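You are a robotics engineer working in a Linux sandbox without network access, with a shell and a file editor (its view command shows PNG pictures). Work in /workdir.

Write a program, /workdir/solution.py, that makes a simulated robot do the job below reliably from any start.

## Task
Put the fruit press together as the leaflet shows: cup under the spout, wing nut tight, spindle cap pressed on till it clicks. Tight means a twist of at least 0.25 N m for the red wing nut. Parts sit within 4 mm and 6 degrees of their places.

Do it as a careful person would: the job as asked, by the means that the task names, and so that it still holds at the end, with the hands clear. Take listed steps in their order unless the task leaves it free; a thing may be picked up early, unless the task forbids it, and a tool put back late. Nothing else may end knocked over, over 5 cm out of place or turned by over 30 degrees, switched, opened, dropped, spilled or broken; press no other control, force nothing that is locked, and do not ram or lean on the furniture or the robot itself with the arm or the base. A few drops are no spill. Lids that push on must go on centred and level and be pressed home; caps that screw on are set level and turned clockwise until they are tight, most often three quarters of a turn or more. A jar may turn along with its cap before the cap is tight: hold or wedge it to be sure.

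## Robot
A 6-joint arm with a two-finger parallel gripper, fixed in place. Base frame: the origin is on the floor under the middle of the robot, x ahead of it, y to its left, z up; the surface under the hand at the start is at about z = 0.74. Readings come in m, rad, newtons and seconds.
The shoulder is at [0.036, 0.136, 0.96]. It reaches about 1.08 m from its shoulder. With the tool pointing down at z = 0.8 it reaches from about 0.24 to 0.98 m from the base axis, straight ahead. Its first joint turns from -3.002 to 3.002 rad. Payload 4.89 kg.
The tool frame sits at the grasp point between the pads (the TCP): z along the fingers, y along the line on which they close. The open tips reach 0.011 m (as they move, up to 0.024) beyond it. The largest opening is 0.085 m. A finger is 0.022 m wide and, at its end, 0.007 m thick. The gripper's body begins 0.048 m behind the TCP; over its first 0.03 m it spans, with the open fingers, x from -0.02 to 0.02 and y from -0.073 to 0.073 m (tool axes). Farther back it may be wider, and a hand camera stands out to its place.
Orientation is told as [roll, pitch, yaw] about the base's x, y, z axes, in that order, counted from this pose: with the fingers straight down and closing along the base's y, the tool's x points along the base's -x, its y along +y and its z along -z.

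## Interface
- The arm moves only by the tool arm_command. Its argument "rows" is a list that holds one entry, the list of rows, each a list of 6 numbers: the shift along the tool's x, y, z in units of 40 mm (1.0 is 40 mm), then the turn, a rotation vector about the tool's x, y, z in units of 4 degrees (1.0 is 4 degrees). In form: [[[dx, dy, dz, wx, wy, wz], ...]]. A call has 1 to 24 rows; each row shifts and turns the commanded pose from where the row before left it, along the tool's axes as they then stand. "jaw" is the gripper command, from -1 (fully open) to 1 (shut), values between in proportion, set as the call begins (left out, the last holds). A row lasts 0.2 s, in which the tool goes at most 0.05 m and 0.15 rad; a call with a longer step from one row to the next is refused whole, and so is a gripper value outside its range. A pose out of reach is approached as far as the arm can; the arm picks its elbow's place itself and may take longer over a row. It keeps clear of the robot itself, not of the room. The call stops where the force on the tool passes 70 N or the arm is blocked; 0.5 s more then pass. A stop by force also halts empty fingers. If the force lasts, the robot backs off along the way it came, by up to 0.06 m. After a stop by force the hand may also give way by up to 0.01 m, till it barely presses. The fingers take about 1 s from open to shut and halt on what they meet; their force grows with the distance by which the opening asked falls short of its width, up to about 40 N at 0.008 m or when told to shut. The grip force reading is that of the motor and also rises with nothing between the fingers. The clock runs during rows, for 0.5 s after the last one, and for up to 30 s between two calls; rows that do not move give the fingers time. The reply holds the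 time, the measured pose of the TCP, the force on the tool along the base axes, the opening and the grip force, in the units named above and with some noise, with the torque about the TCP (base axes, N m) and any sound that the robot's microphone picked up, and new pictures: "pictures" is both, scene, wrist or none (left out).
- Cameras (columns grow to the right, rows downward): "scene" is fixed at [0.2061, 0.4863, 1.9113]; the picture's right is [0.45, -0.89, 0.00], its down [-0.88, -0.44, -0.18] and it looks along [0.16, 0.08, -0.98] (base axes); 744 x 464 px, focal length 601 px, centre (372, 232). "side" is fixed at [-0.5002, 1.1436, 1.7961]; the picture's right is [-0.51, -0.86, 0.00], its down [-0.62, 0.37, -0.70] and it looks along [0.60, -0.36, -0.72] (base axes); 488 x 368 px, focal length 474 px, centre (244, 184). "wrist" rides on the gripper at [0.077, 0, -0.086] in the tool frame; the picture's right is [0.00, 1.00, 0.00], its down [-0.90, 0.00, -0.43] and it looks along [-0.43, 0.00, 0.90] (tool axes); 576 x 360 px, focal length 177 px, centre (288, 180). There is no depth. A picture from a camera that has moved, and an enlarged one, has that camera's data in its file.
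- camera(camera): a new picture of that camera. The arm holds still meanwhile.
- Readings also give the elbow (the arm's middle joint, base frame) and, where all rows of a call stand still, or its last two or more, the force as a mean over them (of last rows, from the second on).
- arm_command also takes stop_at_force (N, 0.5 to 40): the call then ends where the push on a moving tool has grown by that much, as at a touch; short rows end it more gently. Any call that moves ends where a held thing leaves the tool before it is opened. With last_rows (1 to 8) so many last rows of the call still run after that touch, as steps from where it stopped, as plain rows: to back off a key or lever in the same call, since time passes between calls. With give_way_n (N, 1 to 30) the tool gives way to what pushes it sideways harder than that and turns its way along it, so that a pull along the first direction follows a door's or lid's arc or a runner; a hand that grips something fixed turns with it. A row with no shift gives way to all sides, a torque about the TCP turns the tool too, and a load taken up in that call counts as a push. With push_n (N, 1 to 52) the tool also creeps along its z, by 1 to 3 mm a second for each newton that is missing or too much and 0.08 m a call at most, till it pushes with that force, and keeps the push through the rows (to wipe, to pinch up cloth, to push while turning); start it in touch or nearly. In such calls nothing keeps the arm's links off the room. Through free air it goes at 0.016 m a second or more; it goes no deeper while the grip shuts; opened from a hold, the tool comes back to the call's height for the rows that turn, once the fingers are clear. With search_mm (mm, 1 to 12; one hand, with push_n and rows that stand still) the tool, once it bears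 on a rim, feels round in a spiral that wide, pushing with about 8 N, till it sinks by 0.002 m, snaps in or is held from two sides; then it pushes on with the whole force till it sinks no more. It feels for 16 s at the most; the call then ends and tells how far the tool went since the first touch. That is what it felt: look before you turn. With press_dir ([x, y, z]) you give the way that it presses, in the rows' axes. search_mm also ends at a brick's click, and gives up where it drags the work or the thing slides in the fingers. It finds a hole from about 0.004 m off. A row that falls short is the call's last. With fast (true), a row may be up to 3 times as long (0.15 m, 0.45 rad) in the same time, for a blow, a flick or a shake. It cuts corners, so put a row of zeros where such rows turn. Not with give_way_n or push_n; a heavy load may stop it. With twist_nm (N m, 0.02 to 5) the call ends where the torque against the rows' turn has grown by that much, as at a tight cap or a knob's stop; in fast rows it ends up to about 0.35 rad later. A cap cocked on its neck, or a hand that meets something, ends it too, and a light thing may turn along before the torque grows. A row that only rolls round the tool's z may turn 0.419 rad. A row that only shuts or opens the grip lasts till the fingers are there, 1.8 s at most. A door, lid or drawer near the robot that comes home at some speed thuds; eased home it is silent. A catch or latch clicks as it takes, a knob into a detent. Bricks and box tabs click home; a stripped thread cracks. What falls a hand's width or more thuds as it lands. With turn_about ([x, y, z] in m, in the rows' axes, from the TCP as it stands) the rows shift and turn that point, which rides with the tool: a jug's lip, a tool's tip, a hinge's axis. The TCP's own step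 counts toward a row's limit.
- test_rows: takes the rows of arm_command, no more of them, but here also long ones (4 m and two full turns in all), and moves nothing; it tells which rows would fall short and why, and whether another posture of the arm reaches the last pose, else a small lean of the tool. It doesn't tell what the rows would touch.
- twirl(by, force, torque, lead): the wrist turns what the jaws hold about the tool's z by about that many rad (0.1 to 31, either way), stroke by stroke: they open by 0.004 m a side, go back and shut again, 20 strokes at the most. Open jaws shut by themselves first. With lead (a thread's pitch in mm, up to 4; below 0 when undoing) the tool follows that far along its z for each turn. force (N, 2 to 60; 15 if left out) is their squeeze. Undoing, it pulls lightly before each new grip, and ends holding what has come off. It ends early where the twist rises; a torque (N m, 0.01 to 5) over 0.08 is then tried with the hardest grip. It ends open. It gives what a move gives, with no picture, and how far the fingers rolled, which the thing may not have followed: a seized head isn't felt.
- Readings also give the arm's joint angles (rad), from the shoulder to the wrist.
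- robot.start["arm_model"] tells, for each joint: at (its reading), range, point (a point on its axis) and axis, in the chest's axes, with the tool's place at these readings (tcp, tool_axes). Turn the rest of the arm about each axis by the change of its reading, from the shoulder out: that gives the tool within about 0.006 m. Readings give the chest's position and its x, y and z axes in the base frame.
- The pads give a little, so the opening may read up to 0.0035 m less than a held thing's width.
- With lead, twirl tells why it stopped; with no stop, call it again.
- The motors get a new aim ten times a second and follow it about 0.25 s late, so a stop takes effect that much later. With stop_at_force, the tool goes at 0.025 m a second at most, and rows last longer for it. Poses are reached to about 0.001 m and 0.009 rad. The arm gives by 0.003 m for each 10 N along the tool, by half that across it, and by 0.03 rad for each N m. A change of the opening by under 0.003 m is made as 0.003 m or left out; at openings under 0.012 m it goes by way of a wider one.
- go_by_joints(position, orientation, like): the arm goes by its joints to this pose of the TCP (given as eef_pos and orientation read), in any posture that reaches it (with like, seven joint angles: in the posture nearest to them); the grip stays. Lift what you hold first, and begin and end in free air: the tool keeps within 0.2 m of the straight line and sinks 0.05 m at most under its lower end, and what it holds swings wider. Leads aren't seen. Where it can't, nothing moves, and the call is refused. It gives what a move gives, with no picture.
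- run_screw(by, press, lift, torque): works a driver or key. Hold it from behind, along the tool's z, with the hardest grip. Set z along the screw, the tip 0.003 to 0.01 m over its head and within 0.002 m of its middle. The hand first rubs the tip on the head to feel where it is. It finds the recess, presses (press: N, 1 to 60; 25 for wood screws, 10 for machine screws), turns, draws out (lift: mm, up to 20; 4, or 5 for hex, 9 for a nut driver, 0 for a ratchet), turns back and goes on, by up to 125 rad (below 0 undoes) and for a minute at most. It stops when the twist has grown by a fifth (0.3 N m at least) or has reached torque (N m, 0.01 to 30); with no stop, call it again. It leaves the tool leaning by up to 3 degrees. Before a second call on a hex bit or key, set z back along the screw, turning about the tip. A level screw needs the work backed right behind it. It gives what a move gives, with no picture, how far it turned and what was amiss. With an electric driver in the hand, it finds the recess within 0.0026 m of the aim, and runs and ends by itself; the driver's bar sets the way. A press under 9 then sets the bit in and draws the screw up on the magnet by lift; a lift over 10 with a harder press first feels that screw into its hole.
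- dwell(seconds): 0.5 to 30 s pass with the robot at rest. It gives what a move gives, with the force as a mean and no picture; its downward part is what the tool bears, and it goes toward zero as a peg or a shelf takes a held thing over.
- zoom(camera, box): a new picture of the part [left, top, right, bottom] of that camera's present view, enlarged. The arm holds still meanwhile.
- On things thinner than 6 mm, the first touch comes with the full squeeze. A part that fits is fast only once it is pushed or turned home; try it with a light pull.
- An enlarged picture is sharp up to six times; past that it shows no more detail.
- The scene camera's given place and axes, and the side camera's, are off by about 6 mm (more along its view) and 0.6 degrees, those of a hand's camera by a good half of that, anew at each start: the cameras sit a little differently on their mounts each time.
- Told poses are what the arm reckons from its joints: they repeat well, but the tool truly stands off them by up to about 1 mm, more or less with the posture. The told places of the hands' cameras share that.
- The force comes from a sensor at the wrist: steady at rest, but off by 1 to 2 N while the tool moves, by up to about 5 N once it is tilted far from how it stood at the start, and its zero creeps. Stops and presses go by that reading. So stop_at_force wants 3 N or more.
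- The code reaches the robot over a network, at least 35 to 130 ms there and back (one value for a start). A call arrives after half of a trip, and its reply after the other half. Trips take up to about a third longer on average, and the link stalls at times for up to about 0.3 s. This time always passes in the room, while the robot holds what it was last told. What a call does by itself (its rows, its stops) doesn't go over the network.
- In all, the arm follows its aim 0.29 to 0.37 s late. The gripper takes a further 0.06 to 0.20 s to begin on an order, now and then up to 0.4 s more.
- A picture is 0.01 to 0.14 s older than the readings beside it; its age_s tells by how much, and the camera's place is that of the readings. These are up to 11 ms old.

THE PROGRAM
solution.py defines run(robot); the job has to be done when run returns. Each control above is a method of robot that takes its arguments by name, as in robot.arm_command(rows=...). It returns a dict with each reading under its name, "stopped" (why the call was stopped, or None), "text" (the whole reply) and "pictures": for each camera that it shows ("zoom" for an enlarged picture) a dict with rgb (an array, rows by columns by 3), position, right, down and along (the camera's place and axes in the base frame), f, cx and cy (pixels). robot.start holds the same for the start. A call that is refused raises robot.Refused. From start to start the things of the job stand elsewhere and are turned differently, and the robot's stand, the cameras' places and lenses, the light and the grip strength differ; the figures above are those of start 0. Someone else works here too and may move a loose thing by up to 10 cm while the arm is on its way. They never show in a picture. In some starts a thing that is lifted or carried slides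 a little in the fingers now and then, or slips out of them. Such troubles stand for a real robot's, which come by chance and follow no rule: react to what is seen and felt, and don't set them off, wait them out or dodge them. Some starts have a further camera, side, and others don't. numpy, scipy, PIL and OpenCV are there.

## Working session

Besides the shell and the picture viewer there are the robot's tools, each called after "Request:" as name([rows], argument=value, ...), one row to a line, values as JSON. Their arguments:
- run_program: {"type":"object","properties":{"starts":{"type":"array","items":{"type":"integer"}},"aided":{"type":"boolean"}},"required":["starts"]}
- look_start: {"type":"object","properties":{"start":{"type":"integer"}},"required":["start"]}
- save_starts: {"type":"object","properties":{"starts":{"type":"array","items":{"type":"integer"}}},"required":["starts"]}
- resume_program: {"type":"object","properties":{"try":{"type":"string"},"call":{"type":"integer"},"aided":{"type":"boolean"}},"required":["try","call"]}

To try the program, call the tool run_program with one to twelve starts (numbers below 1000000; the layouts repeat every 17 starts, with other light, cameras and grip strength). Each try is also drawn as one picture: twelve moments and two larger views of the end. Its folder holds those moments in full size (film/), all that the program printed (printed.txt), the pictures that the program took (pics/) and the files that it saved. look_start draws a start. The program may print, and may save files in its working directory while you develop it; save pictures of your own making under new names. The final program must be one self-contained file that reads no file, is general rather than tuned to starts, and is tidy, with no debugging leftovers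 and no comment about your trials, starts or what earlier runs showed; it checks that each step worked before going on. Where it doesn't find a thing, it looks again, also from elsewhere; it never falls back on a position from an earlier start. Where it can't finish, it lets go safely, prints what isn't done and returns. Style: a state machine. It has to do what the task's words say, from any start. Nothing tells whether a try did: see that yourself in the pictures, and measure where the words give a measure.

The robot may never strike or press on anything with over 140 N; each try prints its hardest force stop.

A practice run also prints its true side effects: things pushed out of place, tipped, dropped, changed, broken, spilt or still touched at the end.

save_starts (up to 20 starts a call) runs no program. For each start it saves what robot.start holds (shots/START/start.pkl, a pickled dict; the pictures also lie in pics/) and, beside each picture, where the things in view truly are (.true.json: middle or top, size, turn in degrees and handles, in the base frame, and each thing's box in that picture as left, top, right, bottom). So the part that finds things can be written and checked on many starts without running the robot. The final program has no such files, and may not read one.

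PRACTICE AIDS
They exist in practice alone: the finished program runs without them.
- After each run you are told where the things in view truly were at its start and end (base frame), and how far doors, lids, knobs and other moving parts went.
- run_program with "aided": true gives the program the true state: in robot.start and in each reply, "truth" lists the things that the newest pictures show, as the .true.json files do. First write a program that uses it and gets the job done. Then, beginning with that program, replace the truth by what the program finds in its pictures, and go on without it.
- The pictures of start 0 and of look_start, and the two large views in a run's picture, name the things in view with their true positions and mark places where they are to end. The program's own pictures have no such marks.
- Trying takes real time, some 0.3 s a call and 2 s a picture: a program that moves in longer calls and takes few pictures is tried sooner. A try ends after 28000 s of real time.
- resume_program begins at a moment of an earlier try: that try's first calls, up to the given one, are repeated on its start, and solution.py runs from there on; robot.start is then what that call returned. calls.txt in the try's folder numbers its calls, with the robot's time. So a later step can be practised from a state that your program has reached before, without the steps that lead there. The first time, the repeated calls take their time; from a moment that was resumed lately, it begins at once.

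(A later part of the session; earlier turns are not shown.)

```bash
cd /workdir; ls runs | tail -2; cut -c1-215 runs/027_start124/log.txt | head -90
```

```text
026_start125
027_start124
   #352 t697.6 stop_at_force=5.00 z202.4 F [0.1, -0.8, -0.1] M [0.1, -0.01, 0.0] w18.7/22N 
   #353 t698.9 stop_at_force=5.00 z198.5 F [0.8, -0.4, 0.3] M [0.06, 0.1, 0.02] w18.7/22N 
   short 50.7 [0.0 0.0 0.0 | 0.0 0.0 0.0]
   #355 t700.6 stop_at_force=5.00 z200.2 F [0.7, 0.7, 0.1] M [-0.02, 0.01, 0.0] w18.7/22N 
   #356 t702.2 stop_at_force=5.00 z200.3 F [2.1, 0.0, -0.1] M [0.01, 0.03, 0.0] w18.7/22N 
   #357 t703.5 stop_at_force=5.00 z200.0 F [0.8, 0.4, -0.3] M [-0.03, 0.07, 0.02] w18.7/22N 
   #358 t704.9 z200.3 F [0.5, -0.8, 0.1] M [0.1, 0.04, -0.01] w18.7/22N 
board 2 SHOVE #351-358 cpu0.1 Tstand(0.9 -1.2 -0.2 0 t0) Tcage(1.1 -0.7 -0.1 -0 t0) Tpan(-1.0 -1.3 -0.2 -1 t0) Tboard(-0.9 -1.8 0.8 0 t1)
   #359 t710.0 stop_at_force=5.00 z162.7 F [0.2, -0.1, 0.2] M [0.0, 0.01, -0.01] w18.7/22N 
   #361 t713.3 stop_at_force=5.00 z144.7 F [0.5, -0.4, 1.1] M [0.05, -0.04, 0.01] w18.7/22N stopped in row 13: touch STOP
   short -3.1 [0.0 0.0 0.0 | 0.0 0.0 0.0]
board 2 INSERT #358-361 cpu0.0 Tstand(0.9 -1.2 -0.2 0 t0) Tcage(1.1 -0.7 -0.1 -0 t0) Tpan(-1.0 -1.3 -0.2 -1 t0) Tboard(0.6 -0.9 0.8 0 t0)
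   #362 t714.7 jaw=0.46 z144.8 F [0.7, -0.3, 1.3] M [0.03, 0.09, 0.02] w23.2/0N 
   #363 t716.4 z176.2 F [0.4, -1.7, -0.1] M [0.23, 0.01, 0.0] w23.2/0N 
board 2 RELEASE #361-363 cpu0.2
   check 0.37 [0.1 -1.0 0.0 | 0.0 0.1 0.0]
board 2 CHECK #363-364 cpu1.6 board:0.39,0.38,0.38,0.38 dboard[0.1 -1.0 0.0 | 0.0 0.1 0.0] Tstand(0.9 -1.2 -0.2 0 t0) Tcage(1.1 -0.7 -0.1 -0 t0) Tpan(-1.0 -1.3 -0.2 -1 t0) Tboard(-0.3 -0.1 -0.1 1 t0)
block 1 CHOOSE #364-364 cpu0.2 pitch -0 tip [23  0 18] roll 0.6/-0.1
   #365 t719.5 jaw=0.34 z176.1 F [0.3, -1.5, -0.3] M [0.21, 0.01, 0.0] w28.1/0N 
   #366 t723.3 z255.0 F [0.2, -0.8, 0.5] M [0.13, 0.02, -0.01] w28.1/0N 
block 1 APPROACH #364-367 cpu0.2 block:0.85 rack:0.86 drack[0.4 -0.1 0.0 | 0.0 0.0 0.1] dblock[1.6 -0.2 -0.0 | -0.0 -0.0 0.5] Tstand(0.9 -1.2 -0.2 0 t0) Tcage(1.1 -0.7 -0.1 -0 t0)
   #368 t725.3 z87.6 F [0.1, -0.9, 0.8] M [0.12, -0.01, -0.01] w28.1/0N 
block 1 AIM #367-369 cpu0.1 block:0.77 dblock[-0.1 0.4 -0.0 | -0.0 0.0 -0.3] Tstand(0.9 -1.2 -0.2 0 t0) Tcage(1.1 -0.7 -0.1 -0 t0)
   #370 t726.8 z64.4 F [0.6, -1.3, 0.2] M [0.2, 0.05, -0.01] w28.1/0N 
   #371 t729.2 stop_at_force=4.00 z43.1 F [0.1, -0.9, 1.1] M [0.12, -0.01, -0.01] w28.1/0N 
   #372 t731.2 jaw=0.70 z42.0 F [0.4, -0.9, 0.7] M [0.12, 0.03, -0.02] w20.0/22N 
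   #373 t732.9 z67.0 F [0.1, -0.6, -0.8] M [0.07, -0.02, -0.01] w20.0/22N 
block 1 GRASP #369-373 cpu0.0
   #374 t737.5 z282.3 F [0.8, -1.0, 0.0] M [0.17, 0.1, -0.01] w20.0/22N 
   centre 0.75 [0.3 0.2 -0.0 | 0.0 0.0 -0.0]
   #376 t739.5 z262.7 F [0.3, -1.1, 0.4] M [0.17, 0.02, -0.01] w20.0/22N 
block 1 CARRY #373-376 cpu0.4 cage:0.35 dstand[0.3 0.2 -0.0 | 0.0 0.0 -0.0] dcage[-0.8 -1.2 -0.0 | -0.3 0.1 -0.0] Tstand(0.9 -0.8 -0.2 0 t0) Tcage(-0.3 -0.9 -0.1 -0 t0)
   #378 t740.9 z262.3 F [-0.4, -0.6, 0.0] M [0.1, -0.08, -0.01] w20.0/22N 
block 1 ALIGN #376-378 cpu0.3 slide[-0.9 -0.0 0.9 | -0.0 2.4 -0.0] Tstand(0.9 -0.8 -0.2 0 t0) Tcage(-0.3 -0.9 -0.1 -0 t0)
   #379 t742.1 z262.5 F [0.5, -0.9, -0.3] M [0.14, 0.04, 0.0] w20.0/23N 
   #380 t747.5 stop_at_force=5.00 z223.1 F [0.9, -1.8, 0.8] M [0.27, 0.11, 0.0] w20.0/22N 
   #382 t752.9 stop_at_force=5.00 z185.4 F [0.1, -1.2, 0.4] M [0.18, -0.02, 0.0] w20.0/22N 
   #384 t757.1 stop_at_force=5.00 z161.7 F [0.9, -0.6, 0.9] M [0.14, 0.08, 0.0] w20.0/22N stopped in row 18: touch STOP
   short -1.4 [0.0 0.0 0.0 | 0.0 0.0 0.0]
block 1 INSERT #378-384 cpu0.1 slide[4.0 -0.0 0.1 | 0.0 0.0 -0.0] Tstand(0.9 -0.8 -0.2 0 t0) Tcage(-0.3 -0.9 -0.1 -0 t0)
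   #385 t758.3 jaw=0.44 z161.8 F [0.5, -1.2, 0.3] M [0.18, 0.03, -0.02] w23.9/0N 
   #386 t760.5 z207.8 F [0.7, 0.0, -0.6] M [0.0, 0.08, -0.01] w23.9/0N 
block 1 RELEASE #384-386 cpu0.1
   check 0.65 [4.9 -0.6 -0.0 | -0.0 0.7 -0.3]
block 1 CHECK #386-387 cpu1.1 block:0.67,0.66,0.66,0.65 dblock[4.9 -0.6 -0.0 | -0.0 0.7 -0.3] Tstand(0.9 -0.8 -0.2 0 t0) Tcage(-0.3 -0.9 -0.1 -0 t0)
   #388 t763.0 z183.9 F [0.6, -0.7, 1.2] M [0.11, 0.07, -0.02] w23.9/0N 
   #389 t765.4 stop_at_force=4.00 z161.9 F [0.5, -0.8, 0.3] M [0.13, 0.05, 0.0] w23.9/0N 
   #390 t767.4 jaw=0.70 z162.0 F [0.5, -0.8, 0.3] M [0.13, 0.07, -0.02] w20.0/21N 
block 1 GRASP #387-390 cpu0.0
   #391 t769.0 stop_at_force=35.00 z163.4 F [0.6, -1.0, -0.2] M [0.14, 0.09, -0.01] w20.0/22N 
block 1 DRAG #390-391 cpu0.0
   #392 t770.2 jaw=0.44 z163.5 F [0.6, -1.1, 0.3] M [0.18, 0.09, -0.02] w23.9/0N 
   #393 t772.3 z208.3 F [0.4, -0.5, -0.6] M [0.08, 0.07, -0.02] w23.9/0N 
block 1 RELEASE #391-393 cpu0.1
   check 0.69 [-0.1 -0.3 0.0 | 0.0 0.5 -0.4]
block 1 CHECK #393-394 cpu1.0 block:0.69,0.69,0.68,0.68 dblock[-0.1 -0.3 0.0 | 0.0 0.5 -0.4] Tstand(0.9 -0.8 -0.2 0 t0) Tcage(-0.3 -0.9 -0.1 -0 t0)
~block CHOOSE #394-394 cpu0.3 pitch 30 tip [0. 0. 8.] roll -0.5/-0.0
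   #395 t775.7 jaw=-0.99 z208.2 F [0.6, -0.4, -0.4] M [0.06, 0.1, -0.01] w84.4/0N 
   #396 t779.3 z245.7 F [0.1, -0.2, -0.4] M [0.04, -0.07, 0.02] w84.4/0N 
~block APPROACH #394-397 cpu0.6 block:0.48,0.48,0.47,0.22 dblock[0.9 -1.8 -0.0 | -0.0 -0.0 -1.2] Tstand(0.9 -0.8 -0.2 0 t0) Tcage(-0.3 -0.9 -0.1 -0 t0) Tblock(-0.8 -2.7 -0.0 -0 t0)
   #398 t781.8 z79.8 F [0.0, -1.1, 0.5] M [0.08, -0.05, 0.05] w84.4/0N 
~block AIM #397-399 cpu0.1 block:0.68 dblock[0.0 0.1 -0.0 | 0.0 -0.0 -0.1] Tstand(0.9 -0.8 -0.2 0 t0) Tcage(-0.3 -0.9 -0.1 -0 t0) Tblock(-0.7 -2.7 -0.0 -0 t0)
   #400 t783.6 z44.4 F [-0.2, -0.6, 0.6] M [0.01, -0.07, 0.02] w84.4/0N 
   #401 t785.9 stop_at_force=4.00 z24.9 F [0.3, -0.6, -0.2] M [0.07, -0.04, 0.07] w84.4/0N 
   #402 t787.9 jaw=-0.59 z25.3 F [0.3, -0.6, -0.1] M [0.05, -0.04, 0.06] w76.0/29N 
   #403 t789.7 z50.6 F [-0.4, -0.5, -1.0] M [0.08, -0.15, 0.0] w76.0/29N 
~block GRASP #399-403 cpu0.0
   #404 t792.9 z244.5 F [-0.1, -0.7, 0.1] M [0.04, -0.05, 0.04] w76.0/28N 
   #406 t795.2 z44.7 F [0.3, 0.0, -1.1] M [0.02, -0.05, 0.04] w76.0/29N 
~block CARRY #403-406 cpu0.2 rack:0.91 drack[0.4 -0.8 -0.0 | -0.0 0.0 0.0] Tstand(0.9 -0.8 -0.2 0 t0) Tcage(-0.3 -0.9 -0.1 -0 t0) Tblock(-2.2 -2.9 1.0 0 t0)
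   #408 t797.1 z44.8 F [0.1, -0.5, -0.3] M [0.03, -0.05, 0.04] w76.0/29N 
~block ALIGN #406-408 cpu0.6 slide[-0.6 0.0 -0.7 | 0.2 -2.2 -0.2] Tstand(0.9 -0.8 -0.2 0 t0) Tcage(-0.3 -0.9 -0.1 -0 t0) Tblock(-1.2 -2.9 1.0 0 t2)
   #409 t800.4 stop_at_force=5.00 z25.9 F [-0.4, -0.9, 0.7] M [0.06, -0.1, 0.03] w76.0/28N stopped in row 13: touch STOP
   short 2.0 [0.0 0.0 0.0 | 0.0 0.0 0.0]
~block INSERT #408-409 cpu0.0
   #410 t801.5 jaw=-0.99 z25.9 F [-0.4, -0.6, 0.4] M [0.03, -0.09, 0.03] w84.8/0N 
   #411 t803.7 z79.6 F [0.5, -0.7, -0.1] M [0.07, -0.01, 0.07] w84.8/0N 
~block RELEASE #409-411 cpu0.0
~block CHECK #411-412 cpu0.4 block:0.58,0.58,0.26,0.24 dblock[-0.1 0.0 0.0 | 0.0 0.0 0.0] Tstand(0.9 -0.8 -0.2 0 t0) Tcage(-0.3 -0.9 -0.1 -0 t0) Tblock(-1.3 -1.9 0.0 0 t0)
```

```bash
cd /workdir; ls; ls src dev; wc -l src/*; cat dev/build.sh
```

```text
__pycache__
dev
mont.py
pics
runs
shots
solution.py
src
start0
dev:
_e.py
_resume.py
_t.py
b1.py
b2.py
build.sh
c1.py
c2.py
c3.py
c4.py
col.py
d1.py
d2.py
d3.py
d4.py
dA.pkl
dB.pkl
dB2.pkl
e1.py
e2.py
e3.py
ed.py
explib.py
f1.py
f2.py
fitlib.py
g1.py
h1.py
h2.py
h3.py
h4.py
h5.py
h6.py
h7.py
hooks.py
k1.py
k2.py
k3.py
lf.py
lf2.py
lg.sh
lib.py
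mk25.py
mm.py
models.py
ms.py
ov.py
p1.py
p2.py
p3.py
pn.py
resume.py
sc.py
sim.py
sm.py
st.py
survey0.py
t2.py
tri.py
truth.py
x_blk.py
x_brk.py
x_gw.py
x_mid.py
x_nut.py
x_short.py
x_stand.py

src:
00_head.py
10_geometry.py
20_models.py
30_robot_model.py
40_vision.py
50_planning.py
60_arm.py
65_world.py
70_job.py
   13 src/00_head.py
  210 src/10_geometry.py
  125 src/20_models.py
   65 src/30_robot_model.py
  389 src/40_vision.py
  111 src/50_planning.py
  138 src/60_arm.py
  120 src/65_world.py
  602 src/70_job.py
 1773 total
#!/bin/bash
# usage: dev/build.sh [extra dev files...]  -> solution.py (and dev/lib.py without the extras)
cd /workdir
python3 - "$@" <<'P'
import sys,glob
parts=[open(f).read().strip('\n') for f in sorted(glob.glob('src/*.py'))]
lib='\n\n\n'.join(parts)+'\n'
open('dev/lib.py','w').write(lib)
open('solution.py','w').write(lib+''.join('\n\n'+open(f).read() for f in sys.argv[1:]))
P
python3 -m py_compile solution.py
```

```bash
cd /workdir; cat src/00_head.py src/10_geometry.py src/20_models.py src/30_robot_model.py
```

```text
"""Assembles the fruit press as its leaflet shows. Lengths are in mm, angles in rad, poses are 4x4 matrices."""
import contextlib
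import copy
import functools
import itertools
from collections import Counter, namedtuple
from typing import NamedTuple

import cv2
import numpy as np
from scipy.spatial import ConvexHull
from scipy.spatial.distance import cdist
from scipy.spatial.transform import Rotation
# ---------------------------------------------------------------- geometry

X, Y, Z = np.eye(3)


def unit(v):
    return np.asarray(v, float) / np.linalg.norm(v)


def wrap(angle, period=2 * np.pi):
    return (angle + period / 2) % period - period / 2


def heading(angle):
    return np.array([np.cos(angle), np.sin(angle), 0.0])


def pose(shift=(0, 0, 0), turn=(0, 0, 0)):
    """A 4x4 pose from a shift and a rotation vector."""
    T = np.eye(4)
    T[:3, :3] = cv2.Rodrigues(np.asarray(turn, float))[0]
    T[:3, 3] = shift
    return T


def flat(x, y, z, yaw=0.0):
    return pose((x, y, z), (0, 0, yaw))


def frame(origin, y_axis, z_axis):
    T = np.eye(4)
    T[:3, :3] = np.c_[np.cross(y_axis, z_axis), y_axis, z_axis]
    T[:3, 3] = origin
    return T


inverse = np.linalg.inv


def carry(T, points):
    return np.asarray(points, float) @ T[:3, :3].T + T[:3, 3]


def shifted(T, by):
    return pose(by) @ T


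def turned(T, turn, about):
    """T turned by a rotation vector of the outer frame about a point of that frame."""
    return pose(about, turn) @ pose(-np.asarray(about, float)) @ T


def turn_of(T):
    return Rotation.from_matrix(T[:3, :3]).as_rotvec()


def yaw_of(T):
    return np.arctan2(T[1, 0] - T[0, 1], T[0, 0] + T[1, 1])


def tilt_of(T):
    return np.arccos(np.clip(T[2, 2], -1, 1))


def gap(A, B):
    """Distance and angle between two poses."""
    return np.linalg.norm(A[:3, 3] - B[:3, 3]), np.linalg.norm(turn_of(inverse(A) @ B))


def between(A, B, share):
    T = A @ pose(turn=share * turn_of(inverse(A) @ B))
    T[:3, 3] = A[:3, 3] + share * (B[:3, 3] - A[:3, 3])
    return T


def box(xs, ys, zs):
    return np.array(list(itertools.product(xs, ys, zs)), float)


def prism(outline, zs):
    return np.array([(x, y, z) for x, y in outline for z in zs], float)


def lathe(profile, sides=24, angles=None):
    """Corners of a convex solid of revolution, from (radius, height) pairs."""
    angles = np.arange(sides) * 2 * np.pi / sides if angles is None else angles
    widen = 1 + (angles[1] - angles[0]) ** 2 / 12
    return np.array([(r * widen * np.cos(a), r * widen * np.sin(a), z) for r, z in profile for a in angles])


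def tube(profile, sides=16, skip=0.0):
    """A hollow solid of revolution as convex wedges, open over +-skip about its x axis."""
    cuts = np.linspace(skip, 2 * np.pi - skip, sides + 1)
    return [lathe(profile, angles=cuts[i:i + 2]) for i in range(sides)]


def around(solids, count):
    return [carry(flat(0, 0, 0, 2 * np.pi * i / count), s) for i in range(count) for s in solids]


class Shape:
    """A rigid thing as a union of convex solids, each with the name of its colour. A `screen` has no edges."""

    def __init__(self, **solids):
        self.solids = [np.asarray(s, float) for group in solids.values() for s in group]
        self.colours = np.array([name for name, group in solids.items() for _ in group])
        self.planes, ends, normals, first = [], [], [], 0
        for corners, colour in zip(self.solids, self.colours):
            hull = ConvexHull(corners)
            _, unique = np.unique(np.round(hull.equations, 4), axis=0, return_index=True)
            self.planes.append(hull.equations[unique])
            face = hull.equations[:, :3]
            for i, neighbours in enumerate(hull.neighbors if colour != 'screen' else ()):
                for k, j in enumerate(neighbours):
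                    if j > i and face[i] @ face[j] < 0.9999:
                        ends.append(first + np.delete(hull.simplices[i], k))
                        normals.append((face[i], face[j]))
            first += len(corners)
        self.corners = np.vstack(self.solids)
        self.edge_ends, self.edge_normals = np.array(ends), np.array(normals)
        self.centres = np.array([(s.min(0) + s.max(0)) / 2 for s in self.solids])
        self.halves = np.array([np.ptp(s, axis=0) / 2 for s in self.solids])
        self.radii = np.array([np.linalg.norm(s - c, axis=1).max() for s, c in zip(self.solids, self.centres)])
        self.middle = (self.corners.min(0) + self.corners.max(0)) / 2
        self.radius = np.linalg.norm(self.corners - self.middle, axis=1).max()

    def skeleton(self):
        """Points along the edges, a few mm apart."""
        points = np.vstack([np.linspace(a, b, int(np.linalg.norm(b - a) / 5) + 2) for a, b in self.corners[self.edge_ends]])
        return points[np.unique(np.round(points / 2.5), axis=0, return_index=True)[1]]

    def with_edges_along(self, line):
        """The shape with only those of its edges that run more or less along a line."""
        spans = np.diff(self.corners[self.edge_ends], axis=1)[:, 0]
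        shape, along = copy.copy(self), abs(spans @ line) > 0.3 * np.linalg.norm(spans, axis=1)
        shape.edge_ends, shape.edge_normals = self.edge_ends[along], self.edge_normals[along]
        return shape

    def cast(self, eye, rays):
        """Distance to the first hit of each unit ray, the normal there and the solid hit (-1: none)."""
        depth, normal, solid = np.full(len(rays), np.inf), np.zeros((len(rays), 3)), np.full(len(rays), -1)
        to = self.centres - eye
        near = (to @ rays.T) ** 2 > ((to ** 2).sum(1) - self.radii ** 2)[:, None]
        for i in np.flatnonzero(near.any(1)):
            k, planes = np.flatnonzero(near[i]), self.planes[i]
            slope = rays[k] @ planes[:, :3].T + 1e-12
            t = -(planes[:, :3] @ eye + planes[:, 3]) / slope
            enters = np.where(slope < 0, t, -np.inf)
            face, t_in = enters.argmax(1), enters.max(1)
            hit = (t_in < np.where(slope > 0, t, np.inf).min(1)) & (t_in > 0) & (t_in < depth[k])
            depth[k[hit]], normal[k[hit]], solid[k[hit]] = t_in[hit], planes[face[hit], :3], i
        return depth, normal, solid

    def distance(self, points, within):
        """A lower bound of each point's distance from the shape, up to `within`; below 0 inside."""
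        least = np.full(len(points), float(within))
        near = cdist(self.centres, points) < self.radii[:, None] + within
        for i in np.flatnonzero(near.any(1)):
            from_faces = (points[near[i]] @ self.planes[i][:, :3].T + self.planes[i][:, 3]).max(1)
            from_box = np.linalg.norm(np.maximum(abs(points[near[i]] - self.centres[i]) - self.halves[i], 0), axis=1)
            least[near[i]] = np.minimum(least[near[i]], np.where(from_faces > 0, np.maximum(from_faces, from_box), from_faces))
        return least


class Thing:
    """A shape at a place. It may ride on another thing, and it is fitted to pictures about its pivot."""

    def __init__(self, shape, place, kind=None, carrier=None):
        self.shape, self.place, self.kind, self.carrier = shape, place, kind, carrier
        self.pivot = inverse(place) @ pose(self.middle)

    @property
    def middle(self):
        return carry(self.place, self.shape.middle)

    @property
    def corners(self):
        return carry(self.place, self.shape.corners)

    @property
    def bottom(self):
        """The thing itself, or the one on the table that bears it."""
        return self.carrier.bottom if self.carrier else self

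    def at(self, place):
        return Thing(self.shape, place, self.kind)

    def cast(self, eye, rays):
        return self.shape.cast(carry(inverse(self.place), eye), rays @ self.place[:3, :3])

    def distance(self, points, within):
        points = points[np.linalg.norm(points - self.middle, axis=1) < self.shape.radius + within]
        return self.shape.distance(carry(inverse(self.place), points), within).min(initial=within)

    def apart(self, other, within):
        """The room between two things, up to `within`."""
        if np.linalg.norm(self.middle - other.middle) > self.shape.radius + other.shape.radius + within:
            return within
        return min(a.distance(carry(b.place, b.shape.skeleton), within) for a, b in ((self, other), (other, self)))


def joined(base, riders, screens=()):
    """A thing and those that ride on it, as one. Those among the screens only hide what lies behind them."""
    solids = {}
    for thing in [base] + list(riders):
        for colour, solid in zip(thing.shape.colours, thing.shape.solids):
            name = 'screen' if thing in screens else str(colour)
            solids.setdefault(name, []).append(carry(inverse(base.place) @ thing.place, solid))
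    return Thing(Shape(**solids), base.place, base.kind)
# ---------------------------------------------------------------- the parts
# Each part is drawn standing on z = 0. The stand's origin lies under the spindle and its x axis points at the cup.

TABLE = 740.0
PAN_FLOOR, THREAD_TOP, SPINDLE_TOP = 84.0, 198.0, 211.0
STAVE_CIRCLE = 62.0

# A way to take a part: where the pads' lowest point lies, the line on which they close, the way the
# fingers point, the part's width there and the opening with which the hand comes.
Pinch = namedtuple('Pinch', 'tip across down width opening')


class Kind:
    """A sort of part: its shape, in how many turns about z it looks the same (0: in all), its pinches, by how
    much the fingers are asked to shut on it, and the turns by which it may tip over."""

    def __init__(self, name, shape, turns, pinches=(), squeeze=8, tips=()):
        self.name, self.shape, self.turns, self.pinches, self.squeeze = name, shape, turns, list(pinches), squeeze
        rests = [np.eye(4)] + [pose(turn=tip) for tip in tips]
        self.rests = [shifted(T, (TABLE - carry(T, shape.corners)[:, 2].min()) * Z) for T in rests]


def all_round(pinch, count):
    turns = [flat(0, 0, 0, 2 * np.pi * i / count) for i in range(count)]
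    return [Pinch(*(carry(T, v) for v in pinch[:3]), *pinch[3:]) for T in turns]


def spindle():
    return [lathe([(8, 80), (8, THREAD_TOP)]), lathe([(6, THREAD_TOP), (6, SPINDLE_TOP - 1.3), (4.7, SPINDLE_TOP)])]


def stand_shape():
    ring = tube([(27.5, 14), (30.5, 14), (32.2, 19), (29.2, 19)], 24)
    posts = [box((84, 95), (15.1 * s, 20 * s), (80, 97)) for s in (-1, 1)]
    return Shape(oak=[box((-76, 160), (-72, 72), (0, 14))] + [s + 124 * X for s in ring],
                 red=[lathe([(56, 74), (56, 80)], 40), lathe([(46, 14), (46, 19), (42, 22)], 32),
                      lathe([(20, 22), (20, 74)]), box((40, 95), (-20, 20), (74, 80))] + posts,
                 steel=spindle())


def pan_shape():
    wall = tube([(72.9, 0), (76.1, 0), (81.7, 22), (78.5, 22)], 30, skip=0.165)
    floor = tube([(8.5, 0), (74.6, 0), (74.6, 4), (8.5, 4)], 16)
    boss = tube([(8.5, 4), (12, 4), (12, 16), (8.5, 16)], 16)
    ribs = around([box((-2, 2), (10, 48), (4, 10))], 2)
    spout = [box((74, 118.5), (11 * s, 14 * s), (0, 20)) for s in (-1, 1)] + [box((68, 118.5), (-11, 11), (0, 4))]
    return Shape(white=wall + floor + boss + ribs + spout)


def cage_shape():
    def band(profile):
        return [(r, side * r * np.tan(np.pi / 10), z) for r, z in profile for side in (-1, 1)]

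    def hoop(low, top):
        side = np.array([(57, 14.75, low), (67, 14.75, low), (57, 14.75, top - 5), (67, 14.75, top - 5),
                         (55.8, 15.95, top), (68.2, 15.95, top)])
        return [band([(55, low), (57, low), (57, top - 5), (55.8, top), (55, top)]),
                band([(69, low), (67, low), (67, top - 5), (68.2, top), (69, top)]),
                np.vstack([side, carry(flat(0, 0, 0, np.pi / 5), side * (1, -1, 1))])]

    rod = lathe([(1.8, 14), (1.8, 54)], 8) + 65.7 * heading(np.pi / 10)
    return Shape(iron=around(hoop(0, 14) + hoop(54, 66) + [rod], 10))


def board_shape():
    def arc(first, last, count):
        return [53.3 * heading(a)[:2] for a in np.linspace(first, last, count)]

    notch, end = np.arcsin(13 / 53.3), np.arccos(2.5 / 53.3)
    wing = prism([(2.5, 13)] + arc(notch, end, 9), (0, 14))
    middle = prism([(13, 13), (13, -13)] + arc(-notch, notch, 4), (0, 14))
    ridges = [np.vstack([box((18, 38), foot, (36, 39)), box((18, 38), top, (42,))])
              for foot, top in (((-35, -30.5), (-35, -32)), ((-9.5, 9.5), (-8, 8)), ((30.5, 35), (32, 35)))]
    return Shape(oak=[wing, wing * (1, -1, 1), middle, box((18, 38), (-35, 35), (14, 36))] + ridges)


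def nut_shape():
    wing = [(x, side * (7 - (x - 14) * 0.07), z) for side in (-1, 1)
            for x, z in ((14, 2.5), (46, 10), (46, 24), (40, 26), (14, 19))]
    return Shape(red=tube([(8, 0), (16, 0), (16, 20), (8, 20)], 24) + around([wing], 2))


def leaflet_shape():
    """The sheet leans back along +x. Low ridges stand for the lines between its panels, patches for the drawings."""
    lines = [prism([(0, y - 1), (-0.4, y), (0, y + 1)], (6, 265)) for y in (-102.5, 0, 102.5)]
    lines += [prism([(0, z - 1), (-0.4, z), (0, z + 1)], (-205, 205))[:, (0, 2, 1)] for z in (92, 178, 265)]
    patch = np.vstack([box((0,), (-28, 28), (-20, 20)), -0.5 * X])
    drawings = [patch + (0, y, z) for y in (-154, -51, 51, 154) for z in (33, 120, 206)]
    lean = pose((0, 0, 5), (0, np.pi / 6, 0))
    return Shape(white=[carry(lean, solid) for solid in [box((0, 0.5), (-210, 210), (0, 297))] + lines],
                 ink=[carry(lean, solid) for solid in drawings])


def rim_pinches():
    """The pan's wall has twenty flats, and the pads hold it steady only on the middle of one."""
    lean = np.radians(14.3)
    rim = Pinch(np.array([75.9, 0, 6.5]), heading(0) * np.cos(lean) - Z * np.sin(lean),
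                -heading(0) * np.sin(lean) - Z * np.cos(lean), 2.7, 22)
    return all_round(rim, 20)[2:-1]


STAND = Kind('stand', stand_shape(), 1, [Pinch(140 * Z, heading(a), -Z, 14, 40) for a in (-0.4, 0, 0.4)])
SPINDLE_END = Shape(steel=[np.maximum(solid, (-9, -9, THREAD_TOP - 10)) for solid in spindle()])
BUILT_UP = Shape(bulk=[lathe([(90, 75), (90, 110), (77, 180), (50, 222)]), box((70, 160), (-36, 36), (14, 108))])
LEAFLET = Kind('leaflet', leaflet_shape(), 1)
RACK = Kind('rack', Shape(walnut=[box((-117, 117), (-41.5, 41.5), (0, 28))]), 2)
RACK_SLOTS = [flat(45 * i, 24 * j, 8) for j in (-1, 1) for i in range(-2, 3)]
CUP = Kind('cup', Shape(blue=tube([(22.5, 0), (25, 0), (28, 52), (25.5, 52)], 24) + [lathe([(24, 0), (24, 3)])]), 0,
           all_round(Pinch(30 * Z, Y, -Z, 55, 76), 12)[:6], squeeze=4, tips=[1.513 * X])
PAN = Kind('pan', pan_shape(), 1, rim_pinches())
CAGE = Kind('cage', cage_shape(), 10, all_round(Pinch(np.array([62, 0, 52.5]), X, -Z, 14, 32), 10))
STAVE = Kind('stave', Shape(pine=[np.vstack([box((-14, 14), (-4.5, 4.5), (4, 88)), box((-12, 12), (-2.5, 2.5), (0,))])]), 2,
             [Pinch(70 * Z, Y, -Z, 9, 24), Pinch(66 * Z, X, -Z, 28, 44)], tips=[np.pi / 2 * X])
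BOARD = Kind('board', board_shape(), 1, [Pinch(np.array([28, 0, 17]), X, -Z, 20, 42),
                                         Pinch(np.array([26, 0, 17]), Y, -Z, 70, 85)], tips=[-2.08 * Y])
BOARD_TOOTH = Pinch(np.array([20.5, 0, 34.3]), Y, unit((-0.05, 0, -1)), 19, 31)
BLOCK = Kind('block', Shape(walnut=[box((-38, 38), (-10, 10), (0, 38))]), 2,
             [Pinch(np.array([23 * s, 0, 18]), Y, unit((-0.08 * s, 0, -1)), 20, 28) for s in (-1, 0, 1)]
             + [Pinch(8 * Z, X, -Z, 76, 85)], tips=[np.pi / 2 * X])
PLATE = Kind('plate', Shape(black=tube([(8.7, 0), (38, 0), (38, 6), (8.7, 6)], 24)
                            + tube([(8.7, 6), (15, 6), (15, 22), (8.7, 22)], 24)), 0,
             all_round(Pinch(8.5 * Z, Y, -Z, 30, 50), 12)[:6])
NUT = Kind('wing nut', nut_shape(), 2, [Pinch(4 * Z, Y, -Z, 32, 52)])
CAP = Kind('cap', Shape(black=[lathe([(11, 0), (11, 12), (8, 15)])]), 0,
           all_round(Pinch(2 * Z, Y, -Z, 22, 42), 12)[:6])
# ---------------------------------------------------------------- the robot's build

SHOULDER = np.array([60.0, 0.0, 960.0])
UPPER_ARM, FOREARM, SIDE_OFFSET, WRIST_LINK, TOOL_LENGTH = 425.0, 392.0, 134.0, 100.0, 242.0
ARM_RADIUS = 48.0
REACH = 811.0
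ROLL_RANGE = 2.95
FULL_OPENING = 85.3
CAMERA_MOUNT = pose((76.7, 0, -86.0), (0, -np.arcsin(0.4303), 0)) @ flat(0, 0, 0, np.pi / 2)

Posture = namedtuple('Posture', 'swing stretch roll joints')


def posture(tool):
    """The arm for a tool pose: first joint, distance from shoulder to wrist, last joint, and where the joints lie."""
    wrist = tool[:3, 3] - TOOL_LENGTH * tool[:3, 2] - SHOULDER
    swing = np.arctan2(wrist[1], wrist[0]) - np.arcsin(SIDE_OFFSET / max(np.hypot(*wrist[:2]), SIDE_OFFSET))
    side = heading(swing + np.pi / 2)
    back = unit(np.cross(side, tool[:3, 2]))
    knuckle = wrist + WRIST_LINK * back
    end = knuckle - SIDE_OFFSET * side
    stretch = np.linalg.norm(end)
    along = min((UPPER_ARM ** 2 - FOREARM ** 2 + stretch ** 2) / (2 * stretch), UPPER_ARM)
    elbow = (along * end + np.sqrt(UPPER_ARM ** 2 - along ** 2) * np.cross(end, side)) / stretch
    roll = -np.arctan2(np.cross(tool[:3, 0], back) @ tool[:3, 2], tool[:3, 0] @ back)
    return Posture(swing, stretch, roll, SHOULDER + np.array([wrist + 90 * tool[:3, 2], wrist, knuckle, end, elbow]))


def reachable(tool):
    arm = posture(tool)
    return 300 < arm.stretch < REACH and abs(arm.roll) < ROLL_RANGE and tool[2, 2] < -0.4


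def drawn_in(tool):
    """The pose, moved toward the robot as far as it takes to reach it."""
    for _ in range(100):
        arm = posture(tool)
        if arm.stretch < REACH:
            break
        tool = shifted(tool, -4 * heading(arm.swing))
    return tool


def fingertip(opening):
    """How far the fingers' ends lie beyond the TCP."""
    return np.sqrt(57.5 ** 2 - (37 - (FULL_OPENING - opening) / 2) ** 2) - 33


@functools.lru_cache(maxsize=None)
def hand_shape(opening):
    half, tip = opening / 2, fingertip(opening)

    def link(first, last, radius, depths):
        return [(side * depth, y + radius * np.cos(a), z + radius * np.sin(a)) for side in (-1, 1)
                for (y, z), depth in zip((first, last), depths) for a in (np.arange(8) + 0.5) * np.pi / 4]

    pad = [(side * x, y, z) for side in (-1, 1) for y in (half, half + 6.6)
           for x, z in ((11, tip - 37.5), (11, tip - 2.5), (8.5, tip))]
    joint, pin = (half + 8.3, tip - 44.5), (half + 26, tip - 50.5)
    finger = [pad, box((-7.3, 7.3), (half + 6.6, half + 13.8), (tip - 38, tip - 6)), link(joint, pin, 6, (7.5, 7.5)),
              link(joint, (13.2, -77.5), 6, (13.5, 20)), link(pin, (61, tip - 94 - opening / 15), 6, (13, 13))]
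    body = [np.vstack([box((-12, 12), (-22, 22), (-49,)), box((-24, 24), (-42, 42), (-83, -100))]),
            lathe([(38, -95), (38, -150)], 12), box((-54, -32), (-17, 17), (-121, -82))]
    stalk = [box((30, 95), (-13, 13), (-125, -88))]
    return Shape(black=around(finger, 2) + body, camera=stalk)
```

```bash
cd /workdir; cat src/50_planning.py src/60_arm.py src/65_world.py
```

```text
# ---------------------------------------------------------------- planning

# How the hand holds a part: the tool's pose in the part's frame, the pinch, and how far the tool leans.
Hold = namedtuple('Hold', 'tool pinch pitch')
LET_GO = 3.5
LEANS = np.radians([0, 15, 30, 45, 60])


def hand_at(tool, opening):
    return Thing(hand_shape(round(opening)), tool)


def room(tool, opening, things, load=None, within=25):
    """The least room that the hand, the arm and a held thing (placed in the tool's frame) have among the things."""
    joints = posture(tool).joints
    arm = np.vstack([np.linspace(a, b + 15 * unit(b - a), 12) for a, b in zip(joints, joints[1:])])
    moving = [hand_at(tool, opening)] + ([load.at(tool @ load.place)] if load else [])
    least = min([arm[:, 2].min() - ARM_RADIUS - TABLE] + [part.corners[:, 2].min() - TABLE for part in moving])
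    for thing in things:
        least = min([least, thing.distance(arm, within + ARM_RADIUS) - ARM_RADIUS]
                    + [part.apart(thing, within) for part in moving])
    return least


def holds(thing, pinches, lean):
    """The holds that lean so far on the thing. On one that has tipped over, the pads are raised clear of the table."""
    for pinch, pitch, flip in itertools.product(pinches, {-lean, lean}, (1, -1)):
        down = carry(pose(turn=pitch * pinch.across), pinch.down)
        corner = max(10 * np.cos(pitch) + 8.5 * abs(np.sin(pitch)), 7.5 * np.cos(pitch) + 11 * abs(np.sin(pitch)))
        pad_middle = pinch.tip - corner * pinch.down
        tool = frame(pad_middle - (fingertip(pinch.width) - 10) * down, flip * pinch.across, down)
        if tilt_of(thing.place) > 0.5:
            sunk = TABLE + 1.5 - hand_at(thing.place @ tool, pinch.width).corners[:, 2].min()
            tool = shifted(tool, np.clip(sunk, 0, 11) * thing.place[2, :3])
        yield Hold(tool, pinch, pitch)


def awkwardness(tool, opening, lift, things, tightest=0.3):
    """What it costs to put the hand there and to lift it so high; infinite if it has less room than the tightest."""
    if not (reachable(tool) and reachable(shifted(tool, lift * Z))):
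        return np.inf
    free, arm = np.inf, posture(tool)
    for up in np.arange(0, lift, 20):
        free = min(free, room(shifted(tool, up * Z), opening, things, within=15))
        if free < tightest:
            return np.inf
    return 6 / (max(free, 0) + 1) + max(0, arm.stretch - 760) / 40 + 0.2 * abs(arm.roll)


def takeable(thing, things, leans=LEANS[:4]):
    return any(awkwardness(thing.place @ hold.tool, hold.pinch.opening, 25, things) < np.inf
               for lean in leans for hold in holds(thing, thing.kind.pinches, lean))


def best_hold(thing, pinches, goals, hover, things, leans=LEANS):
    """The least awkward hold that serves both where the thing lies and at one of the goals, with that goal."""
    options = []
    for lean in leans:
        costs = {}
        for hold in holds(thing, pinches, lean):
            cost = 6 * abs(hold.pitch) + awkwardness(thing.place @ hold.tool, hold.pinch.opening, 25, things)
            for goal in goals if cost < np.inf else ():
                key = tuple(np.round(goal @ hold.tool, 2).ravel())
                if key not in costs:
                    costs[key] = awkwardness(goal @ hold.tool, hold.pinch.width + LET_GO, hover, things, -1.2)
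                options.append((cost + costs[key], hold, goal))
        cost, hold, goal = min(options, key=lambda option: option[0], default=(np.inf, None, None))
        if cost < 6 * lean + 4.5:
            break
    return (hold, goal) if cost < np.inf else None


def swing(start, end):
    """Poses along an arc round the shoulder that turn the wrist the way round in which its range allows."""
    first, last = posture(start), posture(end)
    sweep = wrap(last.swing - first.swing)
    twist = first.roll - last.roll
    unswung = turned(turned(end, -twist * Z, end[:3, 3]), -sweep * Z, SHOULDER)
    count = int(max(gap(start, end)[0] / 40, (abs(sweep + twist) + gap(start, unswung)[1]) / 0.14)) + 1
    way = [(between(start, unswung, i / count), i / count) for i in range(count + 1)]
    return [drawn_in(turned(turned(T, share * twist * Z, T[:3, 3]), share * sweep * Z, SHOULDER)) for T, share in way]


def route(start, end, opening, things, load=None):
    """The lowest level way from above one pose to above another that passes clear of the things."""
    lowest = max(start[2, 3], end[2, 3])
    for height in np.arange(lowest, TABLE + 460, 25):
        way = swing(*(shifted(T, (height - T[2, 3]) * Z) for T in (start, end)))
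        margins = np.minimum(18, 6 + np.array([min(gap(T, way[0])[0], gap(T, way[-1])[0]) for T in way]) / 4)
        if all(room(T, opening, things, load, 20) > margin for T, margin in zip(way, margins)):
            return way
    return swing(*(shifted(T, (max(lowest, TABLE + 460) - T[2, 3]) * Z) for T in (start, end)))


def lifted_clear(tool, opening, things, load=None):
    """The pose, drawn within reach and lifted till it is clear of the things."""
    while room(drawn_in(tool), opening, things, load) < 20 and tool[2, 3] < TABLE + 460:
        tool = shifted(tool, 20 * Z)
    return drawn_in(tool)


def vantage(point, height, roll, things):
    """A clear tool pose over a point, at least so high, with the wrist at about that roll."""
    level = frame((*point[:2], height), np.cross(Z, heading(np.arctan2(point[1], point[0]))), -Z)
    return lifted_clear(turned(level, (posture(level).roll - roll) * Z, level[:3, 3]), FULL_OPENING, things)


def sighting_pose(tool, point):
    """The pose, shifted sideways till the camera sees the point along the fingers, and so past what they hold."""
    away = point - carry(tool, CAMERA_MOUNT[:3, 3])
    return shifted(tool, away - tool[:3, 2] * away[2] / tool[2, 2])
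# ---------------------------------------------------------------- the robot

STILL = [0.0] * 6
ROW_SECONDS = 0.2
GIVE_PER_NEWTON = 0.55


class Interrupted(Exception):
    """A move didn't get to its end, or a held part was lost."""


class Arm:
    """Moves the tool by poses. `tool` is where it was last sent, set right by each picture of the wrist camera."""

    def __init__(self, robot):
        self.robot, self.pinched_to, self.sounds = robot, None, ''
        self.note(robot.start)
        self.tool = self.measured

    def note(self, reply):
        self.reply = reply
        axes = Rotation.from_euler('xyz', reply['orientation']) * Rotation.from_rotvec(np.pi * Y)
        self.measured = pose(1000 * np.array(reply['eef_pos']), axes.as_rotvec())
        self.opening = 1000 * reply['grip_width']
        self.force, self.torque = np.array(reply['force']), np.array(reply['wrist_torque'])
        self.sounds += str(reply.get('heard', ''))

    @property
    def holding(self):
        return self.pinched_to is not None and self.opening > self.pinched_to + 1.8

    @property
    def clicked(self):
        return any(word in self.sounds for word in ('snap', 'click'))

    def send(self, rows, **options):
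        held = self.holding
        self.note(self.robot.arm_command(rows=[rows], **options))
        if held and not self.holding:
            self.tool = self.measured
            raise Interrupted('the part has left the fingers')

    def follow(self, way, speed=220, spin=1.6, **options):
        """Goes through the poses at a speed in mm/s and rad/s. A move that feels its way tells if it got there."""
        steps = [self.tool]
        for target in way:
            start = steps[-1]
            distance, angle = gap(start, target)
            rolls = distance < 0.1 and start[:3, 2] @ target[:3, 2] > 0.999999
            turn = ROW_SECONDS * min(spin, 2.0 if rolls or options.get('fast') else 0.72)
            count = int(np.ceil(max(distance / (speed * ROW_SECONDS), angle / turn) - 1e-4))
            steps += [between(start, target, (i + 1) / count) for i in range(count)]
        for first in range(0, len(steps) - 1, 23):
            part = steps[first:first + 24]
            moves = [inverse(a) @ b for a, b in zip(part, part[1:])]
            self.send([[*map(float, T[:3, 3] / 40), *map(float, turn_of(T) / np.radians(4))] for T in moves] + [STILL],
                      **options)
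            distance, angle = gap(self.measured, part[-1])
            if self.reply['stopped'] or distance > 8 or angle > 0.06:
                self.tool = self.measured
                if options.keys() & {'stop_at_force', 'twist_nm'}:
                    return False
                raise Interrupted(self.reply['stopped'] or 'the arm fell short')
            self.tool = part[-1]
        return True

    def move(self, target, **options):
        return self.follow([target], **options)

    def rise(self, height, **options):
        """Straight up, and in toward the robot where the arm is too short for that."""
        count = int(height / 40) + 1
        self.follow([drawn_in(shifted(self.tool, height * (i + 1) / count * Z)) for i in range(count)], **options)

    def travel(self, target, things, load=None):
        """Up, across and down to the target, or as near to it as the arm reaches."""
        way = route(self.tool, target, self.opening, things, load)
        ups = np.arange(0, way[0][2, 3] - self.tool[2, 3], 40)
        downs = np.arange(0, way[0][2, 3] - target[2, 3], 40)[::-1]
        self.follow([drawn_in(shifted(self.tool, up * Z)) for up in ups[1:]] + way
                    + [drawn_in(shifted(target, up * Z)) for up in downs])

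    def twist(self, angle, spin, **options):
        """Rolls the tool clockwise, and tells if it got that far."""
        count = min(int(abs(angle) / (spin * ROW_SECONDS)) + 1, 24)
        self.send([[0, 0, 0, 0, 0, float(angle / count / np.radians(4))]] * count, **options)
        self.tool = shifted(self.tool, (self.measured - self.tool)[2, 3] * Z)
        self.tool = self.tool @ flat(0, 0, 0, yaw_of(inverse(self.tool) @ self.measured))
        return not self.reply['stopped']

    def push_till_click(self, forces):
        """Presses downward with one force after the other till something clicks, and eases off again."""
        for force in forces:
            self.send([STILL] * 6, push_n=force)
            if self.clicked:
                break
        self.send([[0, 0, -(GIVE_PER_NEWTON * force + 5) / 200, 0, 0, 0]] * 5 + [STILL])
        self.tool = self.measured

    def open_to(self, opening):
        self.pinched_to = None
        self.send([STILL], jaw=float(np.interp(opening, (0, 7.6, 20.8, 42.8, FULL_OPENING), (1, 0.8, 0.5, 0, -1))))

    def pinch(self, width, squeeze):
        """Shuts the fingers on a thing, and tells if it is as wide as it should be."""
        self.open_to(width - squeeze)
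        self.pinched_to = max(width - squeeze, 0)
        return self.holding and abs(self.opening - width) < 4


class Cameras:
    def __init__(self, robot, arm):
        self.robot, self.arm = robot, arm
        self.whole = robot.start['pictures']
        self.corrections = {name: np.eye(4) for name in self.whole}
        self.greys = {name: grey_of(picture) for name, picture in self.whole.items()}

    def look(self, name, points=None):
        """A new view from that camera, enlarged to frame the points if there are any."""
        if points is None:
            picture = self.robot.camera(camera=name)['pictures'][name]
        else:
            whole = View(self.whole[name], self.corrections[name], 0)
            if name == 'wrist':
                whole.place = self.arm.tool @ CAMERA_MOUNT @ self.corrections[name]
            pixels = whole.project(points).clip(0, whole.size)
            size = whole.size * np.clip((np.ptp(pixels, axis=0) / whole.size).max(), 0.3, 1)
            corner = np.clip((pixels.min(0) + pixels.max(0) - size) / 2, 0, whole.size - size)
            picture = self.robot.zoom(camera=name, box=[int(v) for v in (*corner, *(corner + size))])['pictures']['zoom']
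        if name == 'wrist':
            self.arm.tool = camera_pose(picture) @ inverse(CAMERA_MOUNT)
        return View(picture, self.corrections[name], self.greys[name], [hand_at(self.arm.tool, self.arm.opening)])


def about(things, margin):
    """Points that frame the things with a margin."""
    corners = np.vstack([thing.corners[::max(1, len(thing.corners) // 100)] for thing in things])
    return np.vstack([corners + margin * heading(a) for a in np.arange(4) * np.pi / 2])
# ---------------------------------------------------------------- what is known of the table

MOVED = 125.0
SLACK = 6.0


class World:
    """The things that have been found, with their places."""

    def __init__(self):
        self.things, self.footprints, self.mirages = [], [], []

    def all_of(self, kind):
        return [thing for thing in self.things if thing.kind is kind]

    def first(self, kind):
        return self.all_of(kind)[0]

    def without(self, *things):
        return [thing for thing in self.things if thing not in things]

    def riders(self, base):
        return [rider for thing in self.things if thing.carrier is base for rider in [thing] + self.riders(thing)]

    def cages_on(self, base):
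        return [rider for rider in self.riders(base) if rider.kind is CAGE]

    def put(self, base, place):
        """Notes a new place for a thing and for all that rides on it."""
        move = place @ inverse(base.place)
        for thing in [base] + self.riders(base):
            thing.place = move @ thing.place

    def take(self, thing):
        self.things = self.without(thing, *self.riders(thing))

    def refute(self, thing):
        """Strikes out a thing that isn't where it was thought to be."""
        self.take(thing)
        self.mirages.append(thing)

    def spot(self, kind, rests, sights, count):
        """Adds the likeliest things of a kind that the views, each with its area, show, till there are so many."""
        def coincide(a, b):
            return np.linalg.norm(a.middle - b.middle) < 15

        slots = RACK_SLOTS if kind is RACK else []
        models = [joined(Thing(kind.shape, rest, kind), [Thing(STAVE.shape, rest @ slot) for slot in slots]) for rest in rests]
        found = [seen for model in models for view, area in sights for seen in detect(view, model, self.things, area)]
        found.sort(key=lambda seen: sum(m.kind is kind and coincide(m, seen.thing) for m in self.mirages) - seen.mark)
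        for mark, thing in found:
            free = all(thing.apart(other, 1) > -3 and not coincide(thing, other) for other in self.things)
            if free and mark > LIKELY and len(self.all_of(kind)) < count:
                thing = Thing(kind.shape, thing.place, kind)
                self.things += [thing] + [Thing(STAVE.shape, thing.place @ slot, STAVE, thing) for slot in slots]
                self.footprints += list(thing.corners[:, :2])

    def sight(self, thing, view, span, radius=0, play=ON_TABLE):
        """The likeliest sighting of a thing within a span of its place and, with a radius, farther off.

        Its own staves count as part of it. Other riders may sit a little off, so they only hide it."""
        riders = self.riders(thing)
        loose = [rider for rider in riders if rider.kind is not STAVE or rider.carrier is not thing]
        own, others = joined(thing, riders, loose), self.without(thing, *riders)
        near = [refined(view, own.at(own.place @ start), others, play, span) for start in play.starts]
        far = detect(view, joined(thing, riders), others, (own.middle, radius), 4) if radius else []
        if loose:
            far = [refined(view, own.at(seen.place), others, play, 3) for _, seen in far if gap(seen.place, thing.place)[0] > 15]
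        return likeliest(near + far)

    def locate(self, thing, view, span, radius=0, play=ON_TABLE):
        """Sets right the place of a thing and its riders, and tells if the view shows it."""
        mark, seen = self.sight(thing, view, span, radius, play)
        if mark > LIKELY:
            self.put(thing, seen.place)
        return mark > LIKELY

    def find(self, thing, view, radius):
        """Finds a thing in a wide view, at its place or moved. The stand's place is known better than such a view tells."""
        mark, seen = self.sight(thing, view, 12)
        if mark < SURE:
            mark, seen = self.sight(thing, view, 12, radius)
        unmoved = thing.kind is STAND and np.linalg.norm(thing.at(seen.place).corners - thing.corners, axis=1).max() < SLACK
        if mark > LIKELY and not unmoved:
            self.put(thing, seen.place)
        return mark > LIKELY

    def confirm(self, thing, view):
        """Makes sure of a thing in passing. A cage hides the stand that bears it, and so has to vouch for it."""
        cages = self.cages_on(thing)
        return self.sight(cages[0], view, 3, play=SEATED).mark > LIKELY if cages else self.find(thing, view, MOVED)

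    def centre(self, view):
        """Sets the stand right by the end of its spindle, if that is about where it should be, and the cage on it."""
        stand = self.first(STAND)
        end, riders = Thing(SPINDLE_END, stand.place), self.riders(stand)
        settle(end, view, riders, UPRIGHT, 3)
        fit([end], [view], riders, UPRIGHT)
        if Outline(view, end, riders).support() < 0.5:
            return False
        self.put(stand, shifted(stand.place, end.middle - carry(stand.place, SPINDLE_END.middle)))
        for cage in self.cages_on(stand):
            self.locate(cage, view, 2, play=SEATED)
        return True

    def watch(self, view, centre):
        """Checks the things round another one that the view shows, and finds those again that have been moved."""
        for thing in self.without(centre):
            near = thing.carrier is None and thing.kind is not LEAFLET and thing.apart(centre, 130) < 130
            if near and view.shows(view.project(thing.corners)).mean() > 0.7:
                self.confirm(thing, view)

    def clearings(self, thing, spots, yaws, margin, avoid=()):
        """Upright places for a thing, with its middle over one of the spots, on the table and clear of all else."""
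        table = cv2.convexHull(np.float32(self.footprints))
        for spot, yaw in itertools.product(spots, yaws):
            there = thing.at(flat(*spot[:2], TABLE, yaw) @ pose(-thing.shape.middle * (1, 1, 0)))
            if (all(cv2.pointPolygonTest(table, corner[:2], True) > -5 for corner in there.corners[::5])
                    and all(there.apart(other, margin + 1) > margin for other in [*self.without(thing), *avoid])):
                yield there.place
```

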